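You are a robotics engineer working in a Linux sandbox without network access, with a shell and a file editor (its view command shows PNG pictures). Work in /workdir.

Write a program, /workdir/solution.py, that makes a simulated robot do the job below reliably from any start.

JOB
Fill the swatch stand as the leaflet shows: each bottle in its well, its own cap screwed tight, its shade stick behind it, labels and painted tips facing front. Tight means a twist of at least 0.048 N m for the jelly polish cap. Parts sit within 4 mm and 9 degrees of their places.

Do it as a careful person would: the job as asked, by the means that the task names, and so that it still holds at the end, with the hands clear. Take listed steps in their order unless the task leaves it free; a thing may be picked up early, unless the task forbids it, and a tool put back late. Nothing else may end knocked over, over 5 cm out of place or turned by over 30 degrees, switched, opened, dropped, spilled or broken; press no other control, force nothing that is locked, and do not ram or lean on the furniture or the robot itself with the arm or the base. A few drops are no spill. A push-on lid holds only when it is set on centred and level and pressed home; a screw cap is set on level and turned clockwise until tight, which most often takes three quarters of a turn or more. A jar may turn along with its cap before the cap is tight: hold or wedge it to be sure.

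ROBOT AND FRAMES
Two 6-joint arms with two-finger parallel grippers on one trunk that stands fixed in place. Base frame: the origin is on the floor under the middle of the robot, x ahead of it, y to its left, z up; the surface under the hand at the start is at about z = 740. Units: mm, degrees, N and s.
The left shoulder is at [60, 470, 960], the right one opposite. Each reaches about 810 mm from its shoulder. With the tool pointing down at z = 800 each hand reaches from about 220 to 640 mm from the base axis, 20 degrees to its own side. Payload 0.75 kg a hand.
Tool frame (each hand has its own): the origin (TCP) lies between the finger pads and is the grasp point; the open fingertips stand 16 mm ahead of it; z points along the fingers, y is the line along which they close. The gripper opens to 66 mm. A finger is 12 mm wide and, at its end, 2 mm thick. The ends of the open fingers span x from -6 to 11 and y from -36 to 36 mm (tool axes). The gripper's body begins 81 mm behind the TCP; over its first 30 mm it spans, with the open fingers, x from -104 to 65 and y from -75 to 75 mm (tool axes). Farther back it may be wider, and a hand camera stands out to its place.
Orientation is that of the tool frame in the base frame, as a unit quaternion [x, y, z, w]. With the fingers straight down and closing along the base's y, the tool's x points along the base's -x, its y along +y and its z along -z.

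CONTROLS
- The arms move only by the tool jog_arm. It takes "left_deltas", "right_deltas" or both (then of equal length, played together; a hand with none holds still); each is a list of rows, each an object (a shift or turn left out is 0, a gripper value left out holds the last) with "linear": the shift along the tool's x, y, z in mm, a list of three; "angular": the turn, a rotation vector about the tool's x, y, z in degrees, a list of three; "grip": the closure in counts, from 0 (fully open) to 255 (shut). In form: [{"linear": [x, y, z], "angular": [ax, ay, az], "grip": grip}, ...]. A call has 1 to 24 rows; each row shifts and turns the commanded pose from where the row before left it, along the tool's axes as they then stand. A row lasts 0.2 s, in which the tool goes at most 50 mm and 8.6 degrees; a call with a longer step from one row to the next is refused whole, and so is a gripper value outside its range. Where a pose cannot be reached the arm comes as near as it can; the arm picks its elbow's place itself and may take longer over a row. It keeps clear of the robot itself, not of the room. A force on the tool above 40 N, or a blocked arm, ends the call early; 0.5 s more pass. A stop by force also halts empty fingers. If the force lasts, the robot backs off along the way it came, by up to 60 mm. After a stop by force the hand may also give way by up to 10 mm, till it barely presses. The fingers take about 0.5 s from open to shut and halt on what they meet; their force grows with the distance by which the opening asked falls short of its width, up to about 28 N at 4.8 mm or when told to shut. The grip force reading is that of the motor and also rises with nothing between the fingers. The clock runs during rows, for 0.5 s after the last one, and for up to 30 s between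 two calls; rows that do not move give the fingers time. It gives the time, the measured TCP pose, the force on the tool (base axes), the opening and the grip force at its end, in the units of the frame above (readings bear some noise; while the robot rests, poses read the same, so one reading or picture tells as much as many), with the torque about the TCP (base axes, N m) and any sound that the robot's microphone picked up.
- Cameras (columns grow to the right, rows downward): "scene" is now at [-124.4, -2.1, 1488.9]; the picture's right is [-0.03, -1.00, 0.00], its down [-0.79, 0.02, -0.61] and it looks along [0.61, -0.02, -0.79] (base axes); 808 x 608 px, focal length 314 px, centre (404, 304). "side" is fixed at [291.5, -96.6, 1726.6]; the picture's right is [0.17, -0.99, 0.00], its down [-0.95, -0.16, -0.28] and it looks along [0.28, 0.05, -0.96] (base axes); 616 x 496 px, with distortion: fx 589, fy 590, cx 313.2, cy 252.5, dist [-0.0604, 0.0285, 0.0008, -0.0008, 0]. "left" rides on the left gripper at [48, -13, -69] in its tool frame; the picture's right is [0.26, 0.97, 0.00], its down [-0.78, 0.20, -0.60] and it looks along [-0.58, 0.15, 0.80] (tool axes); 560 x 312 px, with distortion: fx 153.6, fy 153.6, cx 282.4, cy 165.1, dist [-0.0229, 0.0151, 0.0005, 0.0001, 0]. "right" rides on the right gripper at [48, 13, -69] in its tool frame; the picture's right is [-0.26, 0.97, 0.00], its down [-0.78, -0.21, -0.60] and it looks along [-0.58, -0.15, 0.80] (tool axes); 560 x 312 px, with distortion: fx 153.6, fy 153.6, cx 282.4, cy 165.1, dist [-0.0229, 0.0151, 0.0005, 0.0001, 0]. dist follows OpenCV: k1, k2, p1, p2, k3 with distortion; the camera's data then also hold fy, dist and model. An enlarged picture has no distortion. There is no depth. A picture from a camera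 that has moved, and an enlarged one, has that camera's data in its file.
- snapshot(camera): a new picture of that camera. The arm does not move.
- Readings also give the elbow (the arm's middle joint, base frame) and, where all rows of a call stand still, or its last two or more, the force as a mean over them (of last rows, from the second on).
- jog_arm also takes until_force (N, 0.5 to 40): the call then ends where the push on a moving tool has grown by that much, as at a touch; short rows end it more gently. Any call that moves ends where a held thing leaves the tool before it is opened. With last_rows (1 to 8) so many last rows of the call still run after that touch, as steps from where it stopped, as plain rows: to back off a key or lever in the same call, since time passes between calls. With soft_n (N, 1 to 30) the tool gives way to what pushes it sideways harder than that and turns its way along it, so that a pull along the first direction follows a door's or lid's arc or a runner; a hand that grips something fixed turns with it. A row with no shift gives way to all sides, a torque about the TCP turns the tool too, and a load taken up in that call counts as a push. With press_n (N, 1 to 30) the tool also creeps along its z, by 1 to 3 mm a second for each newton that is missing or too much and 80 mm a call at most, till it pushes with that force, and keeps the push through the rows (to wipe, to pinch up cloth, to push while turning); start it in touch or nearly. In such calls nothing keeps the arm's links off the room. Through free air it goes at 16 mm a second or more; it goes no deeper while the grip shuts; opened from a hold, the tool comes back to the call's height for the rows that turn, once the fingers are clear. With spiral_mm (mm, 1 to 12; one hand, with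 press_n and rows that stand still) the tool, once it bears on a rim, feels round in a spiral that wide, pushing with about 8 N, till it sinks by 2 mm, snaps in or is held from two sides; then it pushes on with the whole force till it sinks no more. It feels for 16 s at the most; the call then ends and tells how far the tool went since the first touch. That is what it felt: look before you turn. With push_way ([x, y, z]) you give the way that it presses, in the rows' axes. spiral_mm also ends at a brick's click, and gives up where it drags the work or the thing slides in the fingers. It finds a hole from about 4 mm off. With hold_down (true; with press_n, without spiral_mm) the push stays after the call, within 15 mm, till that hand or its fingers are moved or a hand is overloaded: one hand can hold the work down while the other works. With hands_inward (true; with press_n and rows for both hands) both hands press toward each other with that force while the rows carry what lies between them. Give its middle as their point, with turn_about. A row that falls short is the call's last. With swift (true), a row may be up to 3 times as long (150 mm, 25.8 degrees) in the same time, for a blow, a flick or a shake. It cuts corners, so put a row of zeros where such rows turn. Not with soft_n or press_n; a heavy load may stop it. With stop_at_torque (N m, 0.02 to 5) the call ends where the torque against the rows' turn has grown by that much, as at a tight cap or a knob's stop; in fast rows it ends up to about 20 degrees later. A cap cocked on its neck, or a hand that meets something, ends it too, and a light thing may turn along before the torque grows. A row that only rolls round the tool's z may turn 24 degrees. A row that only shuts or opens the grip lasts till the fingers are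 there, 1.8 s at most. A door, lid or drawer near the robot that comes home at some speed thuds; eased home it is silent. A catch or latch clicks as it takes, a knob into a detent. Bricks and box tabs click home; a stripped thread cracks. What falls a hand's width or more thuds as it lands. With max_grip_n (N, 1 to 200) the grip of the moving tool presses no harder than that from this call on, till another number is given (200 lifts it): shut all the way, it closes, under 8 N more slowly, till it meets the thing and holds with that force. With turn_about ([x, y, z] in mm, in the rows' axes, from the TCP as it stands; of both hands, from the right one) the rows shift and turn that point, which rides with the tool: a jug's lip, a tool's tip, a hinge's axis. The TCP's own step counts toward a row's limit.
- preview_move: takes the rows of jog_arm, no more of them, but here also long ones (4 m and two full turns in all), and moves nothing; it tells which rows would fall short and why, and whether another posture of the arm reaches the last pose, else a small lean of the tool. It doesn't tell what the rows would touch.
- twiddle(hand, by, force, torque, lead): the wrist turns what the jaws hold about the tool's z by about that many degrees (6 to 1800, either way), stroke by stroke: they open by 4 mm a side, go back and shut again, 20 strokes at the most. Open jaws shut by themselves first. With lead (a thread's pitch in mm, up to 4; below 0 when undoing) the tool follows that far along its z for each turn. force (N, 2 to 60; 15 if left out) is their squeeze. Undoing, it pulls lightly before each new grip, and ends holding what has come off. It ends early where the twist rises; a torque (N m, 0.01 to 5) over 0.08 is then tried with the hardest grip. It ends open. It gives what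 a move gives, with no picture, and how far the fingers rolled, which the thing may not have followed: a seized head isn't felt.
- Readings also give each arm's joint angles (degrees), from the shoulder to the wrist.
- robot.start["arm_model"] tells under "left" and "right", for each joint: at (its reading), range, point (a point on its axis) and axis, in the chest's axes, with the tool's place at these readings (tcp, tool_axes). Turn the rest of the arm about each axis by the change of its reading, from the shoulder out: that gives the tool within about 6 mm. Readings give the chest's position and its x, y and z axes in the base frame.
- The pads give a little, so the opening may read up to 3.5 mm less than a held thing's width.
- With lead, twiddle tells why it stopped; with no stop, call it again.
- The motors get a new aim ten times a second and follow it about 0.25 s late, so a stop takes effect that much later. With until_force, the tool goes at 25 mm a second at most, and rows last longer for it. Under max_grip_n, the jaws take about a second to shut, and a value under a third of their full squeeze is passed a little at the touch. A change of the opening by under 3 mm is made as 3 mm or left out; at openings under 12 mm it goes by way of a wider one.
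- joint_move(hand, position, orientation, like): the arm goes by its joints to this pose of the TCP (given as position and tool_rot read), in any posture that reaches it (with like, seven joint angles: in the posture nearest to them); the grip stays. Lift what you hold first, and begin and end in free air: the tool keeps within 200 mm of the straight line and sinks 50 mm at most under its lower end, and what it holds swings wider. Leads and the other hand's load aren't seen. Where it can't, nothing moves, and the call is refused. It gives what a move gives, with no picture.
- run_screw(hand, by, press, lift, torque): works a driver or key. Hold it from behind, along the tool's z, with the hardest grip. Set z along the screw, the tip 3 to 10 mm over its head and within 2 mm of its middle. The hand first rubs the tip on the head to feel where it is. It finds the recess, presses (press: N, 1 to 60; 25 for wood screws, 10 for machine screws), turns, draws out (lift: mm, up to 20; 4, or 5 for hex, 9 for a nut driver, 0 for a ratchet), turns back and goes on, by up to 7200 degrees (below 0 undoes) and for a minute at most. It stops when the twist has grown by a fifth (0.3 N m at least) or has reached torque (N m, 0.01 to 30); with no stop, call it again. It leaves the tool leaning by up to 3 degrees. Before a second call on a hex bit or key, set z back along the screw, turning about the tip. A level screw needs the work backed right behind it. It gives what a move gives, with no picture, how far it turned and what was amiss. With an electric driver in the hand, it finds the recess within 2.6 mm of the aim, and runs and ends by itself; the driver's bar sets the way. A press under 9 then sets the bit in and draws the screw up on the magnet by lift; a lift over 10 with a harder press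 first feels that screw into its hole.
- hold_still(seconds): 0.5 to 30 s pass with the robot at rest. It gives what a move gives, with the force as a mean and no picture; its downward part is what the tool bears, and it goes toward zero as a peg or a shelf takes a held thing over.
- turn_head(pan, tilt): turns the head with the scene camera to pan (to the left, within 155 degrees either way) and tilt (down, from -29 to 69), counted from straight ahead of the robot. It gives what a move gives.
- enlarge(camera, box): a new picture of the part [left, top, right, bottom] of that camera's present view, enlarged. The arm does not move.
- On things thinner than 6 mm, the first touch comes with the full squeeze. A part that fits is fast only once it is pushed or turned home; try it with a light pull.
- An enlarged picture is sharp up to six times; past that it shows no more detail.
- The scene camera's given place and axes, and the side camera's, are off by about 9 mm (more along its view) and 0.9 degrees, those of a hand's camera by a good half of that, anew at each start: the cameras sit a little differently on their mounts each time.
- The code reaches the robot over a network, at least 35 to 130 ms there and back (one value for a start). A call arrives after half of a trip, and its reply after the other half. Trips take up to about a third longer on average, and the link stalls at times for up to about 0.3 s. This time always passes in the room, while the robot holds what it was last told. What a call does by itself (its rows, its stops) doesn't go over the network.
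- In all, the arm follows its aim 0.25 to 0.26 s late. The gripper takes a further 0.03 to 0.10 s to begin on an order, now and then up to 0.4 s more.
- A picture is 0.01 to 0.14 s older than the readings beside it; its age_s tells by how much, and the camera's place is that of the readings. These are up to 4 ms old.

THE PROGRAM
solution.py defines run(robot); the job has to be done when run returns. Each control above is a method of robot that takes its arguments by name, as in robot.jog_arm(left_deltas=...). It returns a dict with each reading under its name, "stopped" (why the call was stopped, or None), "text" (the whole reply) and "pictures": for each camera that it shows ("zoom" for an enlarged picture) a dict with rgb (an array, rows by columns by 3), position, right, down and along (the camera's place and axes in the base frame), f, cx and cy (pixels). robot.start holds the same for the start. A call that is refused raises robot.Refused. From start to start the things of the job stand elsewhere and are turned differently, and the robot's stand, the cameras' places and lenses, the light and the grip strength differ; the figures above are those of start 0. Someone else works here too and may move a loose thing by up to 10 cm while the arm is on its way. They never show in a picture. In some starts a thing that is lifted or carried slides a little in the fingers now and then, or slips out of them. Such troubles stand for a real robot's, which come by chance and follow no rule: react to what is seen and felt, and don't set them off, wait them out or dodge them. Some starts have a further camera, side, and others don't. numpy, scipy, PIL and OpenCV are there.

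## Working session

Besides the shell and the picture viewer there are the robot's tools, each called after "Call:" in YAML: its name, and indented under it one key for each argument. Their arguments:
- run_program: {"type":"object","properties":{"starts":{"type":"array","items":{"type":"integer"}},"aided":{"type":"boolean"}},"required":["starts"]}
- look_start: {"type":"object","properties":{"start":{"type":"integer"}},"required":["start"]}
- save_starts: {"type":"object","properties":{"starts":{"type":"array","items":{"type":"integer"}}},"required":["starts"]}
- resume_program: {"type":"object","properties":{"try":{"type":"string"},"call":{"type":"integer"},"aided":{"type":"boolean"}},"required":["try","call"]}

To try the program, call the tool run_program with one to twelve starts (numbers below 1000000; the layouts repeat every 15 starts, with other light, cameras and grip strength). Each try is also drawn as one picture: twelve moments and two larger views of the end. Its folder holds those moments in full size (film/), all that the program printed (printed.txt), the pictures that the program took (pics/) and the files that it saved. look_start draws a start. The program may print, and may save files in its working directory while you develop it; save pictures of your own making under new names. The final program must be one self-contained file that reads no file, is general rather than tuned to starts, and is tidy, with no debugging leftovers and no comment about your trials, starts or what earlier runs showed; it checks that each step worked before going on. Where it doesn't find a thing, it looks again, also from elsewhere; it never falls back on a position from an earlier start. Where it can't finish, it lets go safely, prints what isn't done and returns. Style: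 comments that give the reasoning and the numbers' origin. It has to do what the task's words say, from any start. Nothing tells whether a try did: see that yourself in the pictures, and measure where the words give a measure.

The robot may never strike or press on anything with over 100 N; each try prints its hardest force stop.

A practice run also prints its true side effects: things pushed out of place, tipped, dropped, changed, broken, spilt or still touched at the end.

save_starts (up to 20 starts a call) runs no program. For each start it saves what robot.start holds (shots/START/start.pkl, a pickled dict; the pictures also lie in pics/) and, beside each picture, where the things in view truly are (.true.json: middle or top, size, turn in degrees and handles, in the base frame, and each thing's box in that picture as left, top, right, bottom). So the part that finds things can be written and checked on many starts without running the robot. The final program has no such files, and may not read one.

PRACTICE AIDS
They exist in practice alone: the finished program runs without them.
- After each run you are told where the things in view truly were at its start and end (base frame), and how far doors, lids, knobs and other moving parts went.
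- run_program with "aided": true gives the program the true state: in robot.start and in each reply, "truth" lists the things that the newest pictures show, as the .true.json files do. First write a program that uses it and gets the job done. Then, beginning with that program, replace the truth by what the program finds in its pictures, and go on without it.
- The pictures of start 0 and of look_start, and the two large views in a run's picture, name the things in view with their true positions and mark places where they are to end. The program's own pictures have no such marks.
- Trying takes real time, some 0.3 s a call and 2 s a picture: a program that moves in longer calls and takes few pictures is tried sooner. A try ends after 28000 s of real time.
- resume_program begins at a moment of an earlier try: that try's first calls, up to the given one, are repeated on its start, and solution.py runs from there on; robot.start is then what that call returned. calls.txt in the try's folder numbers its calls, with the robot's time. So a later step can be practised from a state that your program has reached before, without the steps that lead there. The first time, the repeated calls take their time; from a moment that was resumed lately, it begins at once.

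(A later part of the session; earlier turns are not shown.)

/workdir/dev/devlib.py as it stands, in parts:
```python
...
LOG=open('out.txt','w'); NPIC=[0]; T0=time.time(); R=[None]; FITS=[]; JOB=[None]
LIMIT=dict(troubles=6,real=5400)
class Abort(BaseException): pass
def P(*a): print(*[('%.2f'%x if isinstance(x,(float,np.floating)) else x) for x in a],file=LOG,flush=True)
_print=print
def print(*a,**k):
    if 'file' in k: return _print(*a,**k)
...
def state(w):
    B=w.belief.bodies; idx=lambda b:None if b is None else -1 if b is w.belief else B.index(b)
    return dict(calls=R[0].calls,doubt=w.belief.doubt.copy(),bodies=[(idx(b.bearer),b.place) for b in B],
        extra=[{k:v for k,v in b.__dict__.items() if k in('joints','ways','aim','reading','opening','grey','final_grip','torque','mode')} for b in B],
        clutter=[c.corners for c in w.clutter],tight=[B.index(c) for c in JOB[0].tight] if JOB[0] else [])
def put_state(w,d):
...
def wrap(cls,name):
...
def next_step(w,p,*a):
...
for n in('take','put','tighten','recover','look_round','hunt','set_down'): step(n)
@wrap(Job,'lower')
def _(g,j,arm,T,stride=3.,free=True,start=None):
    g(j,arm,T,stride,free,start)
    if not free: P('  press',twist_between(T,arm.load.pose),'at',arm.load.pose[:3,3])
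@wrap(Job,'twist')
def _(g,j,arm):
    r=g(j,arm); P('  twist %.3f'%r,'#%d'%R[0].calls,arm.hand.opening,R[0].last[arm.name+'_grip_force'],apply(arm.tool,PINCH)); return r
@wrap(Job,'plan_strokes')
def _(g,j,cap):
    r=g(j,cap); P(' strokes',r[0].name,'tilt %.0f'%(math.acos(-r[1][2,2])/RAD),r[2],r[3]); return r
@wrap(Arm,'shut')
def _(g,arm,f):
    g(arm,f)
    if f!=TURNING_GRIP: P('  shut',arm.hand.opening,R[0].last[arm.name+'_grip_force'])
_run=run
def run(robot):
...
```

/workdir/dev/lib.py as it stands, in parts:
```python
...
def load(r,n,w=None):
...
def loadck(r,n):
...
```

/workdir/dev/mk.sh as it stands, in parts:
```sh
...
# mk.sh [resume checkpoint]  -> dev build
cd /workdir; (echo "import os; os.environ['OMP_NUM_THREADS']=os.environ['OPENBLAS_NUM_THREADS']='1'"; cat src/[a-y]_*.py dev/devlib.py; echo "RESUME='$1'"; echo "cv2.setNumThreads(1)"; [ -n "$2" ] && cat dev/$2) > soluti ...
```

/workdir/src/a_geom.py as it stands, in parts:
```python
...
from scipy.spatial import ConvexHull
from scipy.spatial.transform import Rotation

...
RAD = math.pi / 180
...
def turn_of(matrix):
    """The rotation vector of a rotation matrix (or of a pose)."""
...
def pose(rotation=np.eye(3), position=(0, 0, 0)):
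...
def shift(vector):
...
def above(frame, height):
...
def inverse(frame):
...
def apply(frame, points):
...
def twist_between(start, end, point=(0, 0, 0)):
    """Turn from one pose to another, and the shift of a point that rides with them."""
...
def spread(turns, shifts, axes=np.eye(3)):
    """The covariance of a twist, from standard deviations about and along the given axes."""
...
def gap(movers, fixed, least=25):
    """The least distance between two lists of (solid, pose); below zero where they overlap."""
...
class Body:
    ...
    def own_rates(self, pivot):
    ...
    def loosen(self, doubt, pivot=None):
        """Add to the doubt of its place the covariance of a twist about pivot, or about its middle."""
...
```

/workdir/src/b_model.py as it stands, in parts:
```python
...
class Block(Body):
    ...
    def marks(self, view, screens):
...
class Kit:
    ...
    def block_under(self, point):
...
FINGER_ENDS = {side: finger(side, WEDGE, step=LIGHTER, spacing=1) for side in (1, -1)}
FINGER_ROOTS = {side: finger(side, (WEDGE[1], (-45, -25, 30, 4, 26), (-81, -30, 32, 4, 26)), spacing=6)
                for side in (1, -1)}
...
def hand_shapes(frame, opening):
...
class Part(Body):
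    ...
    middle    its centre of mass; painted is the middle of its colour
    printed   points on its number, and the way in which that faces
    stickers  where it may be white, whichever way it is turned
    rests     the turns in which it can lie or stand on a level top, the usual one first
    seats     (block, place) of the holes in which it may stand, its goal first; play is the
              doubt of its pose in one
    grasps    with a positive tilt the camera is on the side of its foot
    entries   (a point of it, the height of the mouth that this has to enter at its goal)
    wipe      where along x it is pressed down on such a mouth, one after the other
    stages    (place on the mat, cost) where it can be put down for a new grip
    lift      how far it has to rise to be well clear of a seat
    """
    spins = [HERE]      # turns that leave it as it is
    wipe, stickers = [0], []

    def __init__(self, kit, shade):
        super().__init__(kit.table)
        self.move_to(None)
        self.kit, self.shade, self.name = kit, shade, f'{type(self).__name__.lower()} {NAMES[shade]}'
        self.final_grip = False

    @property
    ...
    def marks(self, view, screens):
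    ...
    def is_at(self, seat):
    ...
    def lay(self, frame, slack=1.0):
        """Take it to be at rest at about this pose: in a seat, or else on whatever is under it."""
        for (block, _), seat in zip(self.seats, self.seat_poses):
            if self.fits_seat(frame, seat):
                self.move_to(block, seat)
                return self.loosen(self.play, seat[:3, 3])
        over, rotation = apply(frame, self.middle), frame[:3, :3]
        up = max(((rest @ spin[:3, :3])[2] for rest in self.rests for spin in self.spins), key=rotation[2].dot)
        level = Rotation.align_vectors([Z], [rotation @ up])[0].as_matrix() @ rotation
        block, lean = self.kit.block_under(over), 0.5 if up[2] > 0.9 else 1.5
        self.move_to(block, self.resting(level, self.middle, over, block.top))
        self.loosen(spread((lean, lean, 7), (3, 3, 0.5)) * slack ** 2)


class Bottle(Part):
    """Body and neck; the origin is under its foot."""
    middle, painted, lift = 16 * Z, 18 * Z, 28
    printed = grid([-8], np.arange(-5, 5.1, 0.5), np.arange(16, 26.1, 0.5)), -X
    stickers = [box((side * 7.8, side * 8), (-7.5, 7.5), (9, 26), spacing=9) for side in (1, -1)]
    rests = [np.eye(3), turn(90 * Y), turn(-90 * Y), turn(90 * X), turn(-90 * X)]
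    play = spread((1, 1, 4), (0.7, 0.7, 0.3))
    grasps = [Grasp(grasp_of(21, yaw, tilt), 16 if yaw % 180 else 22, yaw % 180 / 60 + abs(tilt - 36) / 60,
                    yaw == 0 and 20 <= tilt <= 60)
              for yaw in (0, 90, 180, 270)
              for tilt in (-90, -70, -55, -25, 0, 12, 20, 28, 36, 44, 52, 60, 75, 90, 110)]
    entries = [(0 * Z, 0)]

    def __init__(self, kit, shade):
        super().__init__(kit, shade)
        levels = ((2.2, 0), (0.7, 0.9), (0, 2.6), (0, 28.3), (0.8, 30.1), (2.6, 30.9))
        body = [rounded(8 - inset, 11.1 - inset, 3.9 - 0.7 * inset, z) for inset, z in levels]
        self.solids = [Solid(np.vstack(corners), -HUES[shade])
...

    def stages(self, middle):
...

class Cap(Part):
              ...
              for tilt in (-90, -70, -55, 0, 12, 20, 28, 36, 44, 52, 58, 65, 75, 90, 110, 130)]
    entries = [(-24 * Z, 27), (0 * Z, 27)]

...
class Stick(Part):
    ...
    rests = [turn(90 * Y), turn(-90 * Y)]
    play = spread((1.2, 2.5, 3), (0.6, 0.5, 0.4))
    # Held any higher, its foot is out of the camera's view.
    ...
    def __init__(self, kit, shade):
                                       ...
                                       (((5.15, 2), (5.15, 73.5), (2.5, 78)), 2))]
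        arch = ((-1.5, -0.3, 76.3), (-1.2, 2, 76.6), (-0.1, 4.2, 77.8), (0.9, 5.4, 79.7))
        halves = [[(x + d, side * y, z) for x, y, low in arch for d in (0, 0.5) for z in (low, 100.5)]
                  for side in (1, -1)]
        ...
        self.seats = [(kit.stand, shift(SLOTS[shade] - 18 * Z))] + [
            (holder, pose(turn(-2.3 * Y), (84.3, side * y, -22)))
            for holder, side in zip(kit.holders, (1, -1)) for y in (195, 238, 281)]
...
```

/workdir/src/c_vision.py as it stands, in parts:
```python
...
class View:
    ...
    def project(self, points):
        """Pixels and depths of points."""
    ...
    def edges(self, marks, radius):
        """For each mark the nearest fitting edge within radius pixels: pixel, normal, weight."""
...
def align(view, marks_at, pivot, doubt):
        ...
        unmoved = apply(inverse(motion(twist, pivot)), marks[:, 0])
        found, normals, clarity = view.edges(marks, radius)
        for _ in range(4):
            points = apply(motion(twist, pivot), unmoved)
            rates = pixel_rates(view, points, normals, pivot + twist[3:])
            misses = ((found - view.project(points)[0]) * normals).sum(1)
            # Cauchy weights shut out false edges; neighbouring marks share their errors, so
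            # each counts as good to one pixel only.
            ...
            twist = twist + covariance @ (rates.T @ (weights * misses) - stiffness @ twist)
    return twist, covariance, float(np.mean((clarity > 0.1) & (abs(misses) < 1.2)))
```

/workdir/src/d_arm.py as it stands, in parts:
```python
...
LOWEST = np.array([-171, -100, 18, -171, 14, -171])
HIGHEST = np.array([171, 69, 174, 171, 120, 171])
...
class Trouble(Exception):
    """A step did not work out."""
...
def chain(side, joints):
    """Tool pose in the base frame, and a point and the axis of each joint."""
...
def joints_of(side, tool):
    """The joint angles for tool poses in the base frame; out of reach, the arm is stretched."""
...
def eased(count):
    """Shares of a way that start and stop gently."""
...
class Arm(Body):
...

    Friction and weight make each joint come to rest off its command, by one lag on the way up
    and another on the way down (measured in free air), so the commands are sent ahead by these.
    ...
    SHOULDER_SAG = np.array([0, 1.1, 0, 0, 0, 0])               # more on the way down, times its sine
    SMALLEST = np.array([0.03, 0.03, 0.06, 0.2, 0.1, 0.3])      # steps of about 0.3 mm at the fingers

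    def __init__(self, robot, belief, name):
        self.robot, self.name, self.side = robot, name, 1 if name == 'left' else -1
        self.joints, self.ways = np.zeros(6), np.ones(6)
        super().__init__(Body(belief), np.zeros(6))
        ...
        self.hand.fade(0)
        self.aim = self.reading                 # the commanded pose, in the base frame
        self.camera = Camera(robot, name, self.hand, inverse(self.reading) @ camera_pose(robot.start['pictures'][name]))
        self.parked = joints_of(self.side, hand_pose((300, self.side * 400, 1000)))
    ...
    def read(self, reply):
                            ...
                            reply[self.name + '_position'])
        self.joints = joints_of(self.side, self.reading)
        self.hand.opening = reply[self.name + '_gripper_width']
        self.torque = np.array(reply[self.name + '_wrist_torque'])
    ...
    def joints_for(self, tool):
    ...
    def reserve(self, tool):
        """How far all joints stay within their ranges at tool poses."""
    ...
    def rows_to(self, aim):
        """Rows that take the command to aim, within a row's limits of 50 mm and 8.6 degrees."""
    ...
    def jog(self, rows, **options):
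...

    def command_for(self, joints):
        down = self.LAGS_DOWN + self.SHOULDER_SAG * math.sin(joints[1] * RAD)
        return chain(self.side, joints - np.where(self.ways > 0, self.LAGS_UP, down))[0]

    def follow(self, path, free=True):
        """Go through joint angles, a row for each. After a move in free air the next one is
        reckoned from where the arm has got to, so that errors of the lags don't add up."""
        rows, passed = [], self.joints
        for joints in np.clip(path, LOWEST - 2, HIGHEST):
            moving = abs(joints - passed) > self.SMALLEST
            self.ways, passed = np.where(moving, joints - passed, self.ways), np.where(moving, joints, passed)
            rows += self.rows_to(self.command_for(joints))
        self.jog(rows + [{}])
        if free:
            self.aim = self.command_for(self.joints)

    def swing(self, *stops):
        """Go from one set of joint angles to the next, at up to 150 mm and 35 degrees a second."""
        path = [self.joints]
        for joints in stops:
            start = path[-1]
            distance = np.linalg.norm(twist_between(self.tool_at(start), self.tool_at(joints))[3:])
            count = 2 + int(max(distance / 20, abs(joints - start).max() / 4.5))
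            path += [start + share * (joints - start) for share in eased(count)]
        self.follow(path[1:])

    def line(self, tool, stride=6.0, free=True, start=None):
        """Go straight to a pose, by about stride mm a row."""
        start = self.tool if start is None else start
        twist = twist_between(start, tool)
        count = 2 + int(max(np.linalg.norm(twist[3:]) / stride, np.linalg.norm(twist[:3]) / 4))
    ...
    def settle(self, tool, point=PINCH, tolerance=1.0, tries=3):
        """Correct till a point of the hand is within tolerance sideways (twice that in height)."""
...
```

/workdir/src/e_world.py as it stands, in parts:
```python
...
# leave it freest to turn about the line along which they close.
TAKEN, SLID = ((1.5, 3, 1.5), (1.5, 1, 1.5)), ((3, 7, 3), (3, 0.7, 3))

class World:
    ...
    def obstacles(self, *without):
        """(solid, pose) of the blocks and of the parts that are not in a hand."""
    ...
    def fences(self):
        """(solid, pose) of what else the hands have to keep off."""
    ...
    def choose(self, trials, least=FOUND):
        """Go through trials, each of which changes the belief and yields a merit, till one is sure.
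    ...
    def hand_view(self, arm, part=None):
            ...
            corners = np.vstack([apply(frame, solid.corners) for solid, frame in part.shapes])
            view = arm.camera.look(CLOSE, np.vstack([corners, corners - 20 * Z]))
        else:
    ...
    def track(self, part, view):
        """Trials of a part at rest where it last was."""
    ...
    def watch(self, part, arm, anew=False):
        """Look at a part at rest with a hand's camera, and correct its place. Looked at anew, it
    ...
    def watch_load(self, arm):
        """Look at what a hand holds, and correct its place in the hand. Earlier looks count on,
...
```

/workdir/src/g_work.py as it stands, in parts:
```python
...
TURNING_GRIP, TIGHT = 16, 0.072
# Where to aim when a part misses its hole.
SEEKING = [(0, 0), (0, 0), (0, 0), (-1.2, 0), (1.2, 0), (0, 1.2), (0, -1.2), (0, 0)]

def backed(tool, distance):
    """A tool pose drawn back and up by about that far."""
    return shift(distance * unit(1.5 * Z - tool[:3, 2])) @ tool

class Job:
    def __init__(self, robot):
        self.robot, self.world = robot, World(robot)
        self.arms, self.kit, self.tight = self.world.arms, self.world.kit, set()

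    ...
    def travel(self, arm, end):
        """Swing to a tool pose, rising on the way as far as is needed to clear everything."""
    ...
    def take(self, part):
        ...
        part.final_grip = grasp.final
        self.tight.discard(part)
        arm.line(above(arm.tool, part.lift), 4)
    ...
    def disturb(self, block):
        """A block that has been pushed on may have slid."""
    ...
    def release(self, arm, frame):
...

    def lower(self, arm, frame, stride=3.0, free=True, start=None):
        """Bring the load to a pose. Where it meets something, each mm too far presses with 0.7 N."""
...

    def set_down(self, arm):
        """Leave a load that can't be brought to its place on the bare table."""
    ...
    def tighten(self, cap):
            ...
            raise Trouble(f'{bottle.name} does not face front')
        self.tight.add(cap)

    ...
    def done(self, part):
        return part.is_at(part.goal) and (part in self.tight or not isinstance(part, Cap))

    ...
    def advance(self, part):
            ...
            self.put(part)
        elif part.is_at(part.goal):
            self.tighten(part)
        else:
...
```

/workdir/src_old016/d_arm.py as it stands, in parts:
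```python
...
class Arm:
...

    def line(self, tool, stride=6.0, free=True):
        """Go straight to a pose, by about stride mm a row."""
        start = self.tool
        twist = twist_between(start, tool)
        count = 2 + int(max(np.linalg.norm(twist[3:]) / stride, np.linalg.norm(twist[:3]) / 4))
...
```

```bash
cd /workdir; python - <<'E'
def sub(f,a,b,n=1):
    s=open(f).read(); assert s.count(a)>=1,(f,a); open(f,'w').write(s.replace(a,b))
def cut(f,a,b,new):
    s=open(f).read(); i=s.index(a); j=s.index(b,i); open(f,'w').write(s[:i]+new+s[j:])
A='src/d_arm.py'
cut(A,"    Friction and weight make each joint","    SMALLEST =",'''    A joint comes to rest off its command: by a sag, and by its friction against the way in which
    it last went (both measured in free air). The commands are sent ahead by these.
    """
    SAG = np.array([0, 0.18, 0.15, 0, 0, 0])
    FRICTION = np.array([0.15, 0.82, 0.5, 0.15, 0.2, 0.12])
    WEIGHT = np.array([0, 0.55, 0, 0, 0, 0])                    # more of both, times the shoulder's sine
    FINE = [0, 1, 4]                                            # waist, shoulder and the wrist's bend
''')
sub(A,"self.joints, self.ways = np.zeros(6), np.ones(6)","self.joints, self.ways, self.surplus = np.zeros((3, 6))")
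cut(A,"        self.joints = joints_of(self.side, self.reading)","        self.hand.opening =",'''        # The joints read to 0.1 degrees, which is a millimetre at the hand; the position refines them.
        joints = np.delete(reply[self.name + '_joint angles'], 2)
        tool, points, axes = chain(self.side, joints)
        rates = np.cross(axes, tool[:3, 3] - points).T * RAD
        self.joints = joints + np.linalg.pinv(rates) @ (self.reading - tool)[:3, 3]
''')
cut(A,"    def command_for(self, joints):","    def swing(self",'''    def command_for(self, joints):
        weight = self.WEIGHT * math.sin(joints[1] * RAD)
        return joints - self.SAG - weight + self.ways * (self.FRICTION + weight) + self.surplus

    def follow(self, path, free=True, boldness=1.0):
        """Go through joint angles, a row for each. What a joint has fallen short by in free air is
        added to its commands for as long as it goes on the same way."""
        rows, passed = [], self.joints
        for joints in np.clip(path, LOWEST - 2, HIGHEST):
            moving = abs(joints - passed) > self.SMALLEST
            turning = moving & ((joints - passed) * self.ways <= 0)
            self.ways = np.where(turning, boldness * np.sign(joints - passed), self.ways)
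            self.surplus, passed = self.surplus * ~turning, np.where(moving, joints, passed)
            rows += self.rows_to(chain(self.side, self.command_for(joints))[0])
        self.jog(rows + [{}])
        if free:
            self.surplus = (self.surplus + joints_of(self.side, self.aim) - self.command_for(self.joints)).clip(-1.5, 1.5)

    def nudge(self, steps):
        """Turn the fine joints a little. Joints move in jerks of up to 3 mm at the hand, and creep
        while their friction is strained; so those that are not needed are eased, and stay put."""
        change = np.zeros(6)
        change[self.FINE] = np.sign(steps) * np.maximum(np.abs(steps), 1.2 * self.SMALLEST[self.FINE])
        self.ways = self.ways * (change != 0)
        self.follow([self.joints + share * change for share in eased(1 + int(abs(change[1]) / 0.3))], boldness=0.7)

''')
sub(A,"""    def line(self, tool, stride=6.0, free=True, start=None):
        \"\"\"Go straight to a pose, by about stride mm a row.\"\"\"
        start = self.tool if start is None else start
""","""    def line(self, tool, stride=6.0, free=True):
        \"\"\"Go straight to a pose, by about stride mm a row.\"\"\"
        start = self.tool
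""")
sub(A,"""                self.aim = self.reading
                raise""","""                self.aim, self.surplus = self.reading, np.zeros(6)
                raise""")
G='src/g_work.py'
cut(G,"    def lower(self, arm","    def set_down(self",'''    def lower(self, arm, frame, stride=3.0, free=True):
        """Bring the load to a pose. Where it meets something, each mm too far presses with 0.7 N."""
        arm.line(frame @ inverse(arm.load.place), stride, free)

    def enter(self, arm, spin, point, mouth):
        """Lead a point of the load into the mouth of its goal. The last stretch is made by the
        shoulder alone, whose arc is known however it jerks; waist and wrist line that arc up."""
        def over(aside, height):
            goal = part.goal @ spin
            return shift(np.r_[aside, mouth + height - apply(goal, point)[2]]) @ goal

        def offset(aside=(0, 0)):
            return apply(part.pose, point) - apply(over(aside, 0), point)

        def rates():
            return arm.own_rates(apply(part.pose, point))[3:, arm.FINE]

        def go_to(height):
            arm.nudge([0, (height - offset()[2]) / rates()[2, 1], 0])

        def line_up(aside):
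            """Whether the arc is, or could be, brought through the mouth."""
            for _ in range(10):
                arc = rates()[:, 1] / rates()[2, 1]
                miss = (offset(aside) - arc * offset()[2])[:2]
                if np.linalg.norm(miss / part.tolerance) < 1:
                    return True
                if offset()[2] < 1.5:
                    go_to(7)
                else:
                    arm.nudge(np.linalg.solve(rates(), -offset(aside)) * (1, 0, 1))
            return False

        part = arm.load
        for aside in SEEKING * part.tolerance:
            for height in (14, 7):
                if offset()[2] > height + 5 or np.linalg.norm(twist_between(part.pose, over(aside, 0))[:3]) > 2.5:
                    self.lower(arm, over(aside, height), 4)
                    self.world.watch_load(arm)
            line_up(aside)
            self.world.watch_load(arm)
            line_up(aside)
            touches = 0
            for _ in range(6):
                go_to(-3.5)
                touches += offset()[2] < 1.2
                if offset()[2] < -2.5 or touches == 2:
                    break
            self.disturb(self.kit.stand)
            self.world.watch_load(arm)
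            if offset()[2] < -2:
                return
            go_to(7)
        raise Trouble(f'{part.name} does not go in')

    def insert(self, arm, spin):
        """Lead the load into its goal, mouth by mouth, and press it down."""
        part = arm.load
        for point, mouth in part.entries:
            self.enter(arm, spin, point, mouth)
        for height in (8, -1, -4):
            rest = part.pose[2, 3] - part.goal[2, 3]
            if rest > max(height + 4, 2.5):
                self.lower(arm, above(part.goal @ spin, height), 2.5, height > 0)
        if part.pose[2, 3] > part.goal[2, 3] + 6:
            raise Trouble(f'{part.name} does not go all the way down')

    def put(self, part):
        """Carry a held part to its goal or to a stage, let go, and see that it stays there."""
        arm, target, _, final = next_step(self.world, part)
        spin = inverse(part.goal) @ target
        self.travel(arm, above(target, part.lift + 8 if final else 20) @ inverse(part.place))
        view = self.world.watch_load(arm)
        if final:
            if isinstance(part, Cap):
                self.world.choose(self.world.track(part.bottle, view))
            self.insert(arm, spin)
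            self.release(arm, part.goal)
            part.loosen(spread(0, (0, 0, 2)))
        else:
            for height in (10, 4):
                self.lower(arm, above(target, height))
                self.world.watch_load(arm)
            arm.settle(above(target, 4) @ inverse(part.place), apply(part.place, part.middle), 2.5)
            self.lower(arm, above(target, -2), 2.5, False)
            self.release(arm, part.pose)
        arm.line(backed(arm.tool, 22))
        self.world.watch(part, arm)
        arm.line(backed(arm.tool, 26), 10)
        if part.is_at(part.goal) and part.pose[2, 3] < part.goal[2, 3] + 3 and not isinstance(part, Cap):
            self.finished.add(part)

''')
sub(G,"self.tight.discard","self.finished.discard"); sub(G,"self.tight.add","self.finished.add"); sub(G,"self.kit, self.tight =","self.kit, self.finished =")
sub(G,"(part in self.tight or not isinstance(part, Cap))","part in self.finished")
sub(G,"        elif part.is_at(part.goal):\n            self.tighten","        elif isinstance(part, Cap) and part.is_at(part.goal):\n            self.tighten")
cut(G,"# Where to aim when a part misses","\n\ndef backed","# Where to aim, in tolerances, when a part misses its hole.\nSEEKING = np.array([(0, 0), (0, 0), (-2, 0), (2, 0), (0, 0), (0, 1.5), (0, -1.5), (-4, 0), (4, 0)])\n")
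B='src/b_model.py'
sub(B,"    wipe      where along x it is pressed down on such a mouth, one after the other\n","    tolerance how well it is lined up over such a mouth in x and y: half of what the mouth allows\n")
sub(B,"    wipe, stickers = [0], []","    stickers = []")
sub(B,"    entries = [(0 * Z, 0)]\n    wipe = [-2, -0.7, 0.6, 1.9, 3.2]","    entries, tolerance = [(0 * Z, 0)], np.array([0.45, 0.9])")
sub(B,"    entries = [(0 * Z, 0)]\n","    entries, tolerance = [(0 * Z, 0)], np.array([0.9, 0.9])\n")
sub(B,"    entries = [(-24 * Z, 27), (0 * Z, 27)]","    entries, tolerance = [(-24 * Z, 27), (0 * Z, 27)], np.array([0.7, 0.7])")
sub(B,"(0.9, 5.4, 79.7))","(0.9, 5.45, 79.7))"); sub(B,"for z in (low, 100.5)]","for z in (low, 100)]")
sub(B,"arch = ((-1.5, -0.3, 76.3), (-1.2, 2, 76.6), (-0.1, 4.2, 77.8), (0.9, 5.45, 79.7))","arch = ((-1.5, -0.3, 75.9), (-1.2, 2, 76.2), (-0.1, 4.2, 77.4), (0.9, 5.45, 79.3))")
sub(B,"(84.3, side * y, -22)","(84.3, side * y, -21.6)")
sub(B,"play = spread((1.2, 2.5, 3), (0.6, 0.5, 0.4))","play = spread((1.2, 1.5, 3), (0.6, 0.5, 0.4))")
sub(B,"(-45, -25, 30, 4, 26), (-81, -30, 32, 4, 26)","(-45, -25, 30, 6.5, 26), (-81, -30, 32, 10, 26)")
sub(B,"        block, lean = self.kit.block_under(over), 0.5 if up[2] > 0.9 else 1.5\n","        block = self.kit.block_under(over)\n")
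sub(B,"spread((lean, lean, 7), (3, 3, 0.5))","spread((0.5, 0.5, 7), (3, 3, 0.4))")
W='src/e_world.py'
sub(W,"np.vstack([corners, corners - 20 * Z])","np.vstack([corners + 8 * Z, corners - 20 * Z])")
sub(W,"TAKEN, SLID = ((1.5, 3, 1.5), (1.5, 1, 1.5))","TAKEN, SLID = ((1.5, 3, 1.5), (0.8, 1, 0.8))")
V='src/c_vision.py'
sub(V,"""        found, normals, clarity = view.edges(marks, radius)
""","""        found, normals, clarity = view.edges(marks, radius)
        # Blur and the model's own faults shift all edges of a neighbourhood alike, outward or
        # inward, by about 0.3 pixels or 0.15 mm.
        bias = np.hypot(0.3, 0.15 * view.focal / view.project(marks[:, 0])[1])
        shared = np.outer(bias, bias) * np.exp(-cdist(unmoved, unmoved, 'sqeuclidean') / 400)
""")
cut(V,"            # Cauchy weights shut out","    return twist, covariance, float",'''            weights = clarity / (1 + (4 * misses / radius) ** 2)        # these shut out false edges
            weighted = np.linalg.solve(shared + np.diag(1 / (weights + 1e-6)), rates).T
            covariance = np.linalg.inv(weighted @ rates + stiffness)
            twist = twist + covariance @ (weighted @ misses - stiffness @ twist)
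''')
sub('src/a_geom.py',"from scipy.spatial.transform","from scipy.spatial.distance import cdist\nfrom scipy.spatial.transform")
D='dev/devlib.py'
sub(D,"JOB[0].tight","JOB[0].finished"); sub(D,"'joints','ways',","'joints','ways','surplus',")
cut(D,"@wrap(Job,'lower')","@wrap(Job,'twist')","""@wrap(Job,'lower')
def _(g,j,arm,T,stride=3.,free=True):
    g(j,arm,T,stride,free); P('  press' if not free else '  lower',twist_between(T,arm.load.pose),'at',arm.load.pose[:3,3])
NUDGES=[]
@wrap(Job,'enter')
def _(g,j,arm,spin,point,mouth):
    j.entry=point,mouth; n=R[0].calls
    try: return g(j,arm,spin,point,mouth)
    finally: P('  ENTERED' ,R[0].calls-n)
@wrap(Arm,'nudge')
def _(g,arm,steps):
    g(arm,steps); p=arm.load; point,mouth=JOB[0].entry; o=apply(p.pose,point)-np.r_[apply(p.goal,point)[:2],mouth]
    r=arm.own_rates(apply(p.pose,point))[3:,1]; m=o-r/r[2]*o[2]
    NUDGES.append('%s(%.1f %.1f %.0f)'%('v' if steps[1]>0 else '^' if steps[1]<0 else '',m[0],m[1],o[2]))
""")
sub(D,"def P(*a): print(","def P(*a):\n    if NUDGES: print('   nudge',*NUDGES,file=LOG); NUDGES.clear()\n    print(")
sub(D,"class Abort","NUDGES=[]\nclass Abort")
E
cd dev; cat > p3.py <<'E'
from lib import *
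w=loadck('021_start101',50); p=w.parts[12]; a=w.arms[1]
print(inverse(p.place)[:3,3],turn_of(inverse(p.place)),a.hand.opening,p.final_grip)
t=p.goal@inverse(p.place); print(a.joints_for(t),a.reserve(t),gap(hand_shapes(t,23),w.obstacles(p)+w.fences()))
try: print(next_step(w,p))
except Trouble as e: print(e)
E
python p3.py; timeout 200 python s3.py 104 106 112| cut -c1-200
```

```text
[-2.55 -0.62 81.41] [  0.15 132.3    1.  ] 9.5 True
[ 52.6   76.96  13.09 -41.45  65.28  65.57] -19.903858137805344 25
there is no way to bring stick 01 Snow to its place
104 kit err [  2.   5. -13.] t 9.4 6.3 merits 896989999998798988 [0. 0. 0.] [-0.5  0.  -0. ] [-0.  -0.1  0. ] [-0.1  0.2  0. ] [-0.2 -0.3  0. ]
    (0.3; -4) (0.6; -2) (0.5; -0) (0.7; -0) (0.5; 1) (0.8; -3) []
106 kit err [ 7.  0. -8.] t 9.6 4.9 merits 896988899998898988 [0. 0. 0.] [-0.5  0.1  0. ] [ 0.1 -0.  -0. ] [-0.3  0.2 -0. ] [-0.1 -0.2  0. ]
    (0.5; -3) (0.6; -2) (0.5; 7) (0.7; 0) (0.5; 1) (0.9; 1) []
112 kit err [18.  8.  3.] t 9.3 5.7 merits 787978999999888988 [0. 0. 0.] [-0.5  0.1  0. ] [ 0.1 -0.  -0.1] [-0.7  0.5 -0.1] [-0.2 -0.2  0. ]
    (0.4; -0) (0.6; 177) (0.5; 177) (0.6; 1) (0.5; 1) (0.8; 1) []
```

```bash
cd /workdir; ls; wc -l src/*.py dev/*.py; cat dev/mk.sh
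```

```text
dev
pics
runs
shots
solution.py
src
src_old016
start0
   260 src/a_geom.py
   266 src/b_model.py
   240 src/c_vision.py
   220 src/d_arm.py
   360 src/e_world.py
    78 src/f_plan.py
   396 src/g_work.py
    38 dev/cal0.py
    75 dev/cal1.py
    98 dev/cal2.py
    47 dev/cal3.py
    19 dev/cal4.py
    28 dev/cal5.py
     8 dev/cmp.py
    38 dev/ctl0.py
   155 dev/devlib.py
    19 dev/dims.py
    52 dev/dims2.py
    28 dev/e1.py
    25 dev/e10.py
    19 dev/e11.py
     8 dev/e12.py
    54 dev/e2.py
    28 dev/e3.py
    17 dev/e4.py
    29 dev/e5.py
    26 dev/e6.py
     2 dev/e7.py
    14 dev/e8.py
    27 dev/e9.py
    38 dev/fake.py
    52 dev/fing.py
    42 dev/kin.py
    23 dev/lib.py
     8 dev/mkviews.py
     8 dev/mon.py
    23 dev/p1.py
    10 dev/p2.py
     6 dev/p3.py
    27 dev/prim.py
    15 dev/q1.py
    19 dev/q2.py
    27 dev/r1.py
    13 dev/r2.py
     9 dev/r3.py
     6 dev/s0.py
    15 dev/s1.py
    21 dev/s2.py
    25 dev/s3.py
     7 dev/s3b.py
    12 dev/s4.py
    13 dev/s5.py
    10 dev/s6.py
    12 dev/s7.py
    12 dev/t1.py
    44 dev/vis0.py
    11 dev/viz.py
    30 dev/x1.py
    39 dev/x2.py
    43 dev/x3.py
    24 dev/x4.py
    16 dev/x5.py
    18 dev/x6.py
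  3352 total
#!/bin/bash
# mk.sh [resume checkpoint]  -> dev build
cd /workdir; (echo "import os; os.environ['OMP_NUM_THREADS']=os.environ['OPENBLAS_NUM_THREADS']='1'"; cat src/[a-y]_*.py dev/devlib.py; echo "RESUME='$1'"; echo "cv2.setNumThreads(1)"; [ -n "$2" ] && cat dev/$2) > solution.py; python -c "compile(open('/workdir/solution.py').read(),'s','exec')"
```

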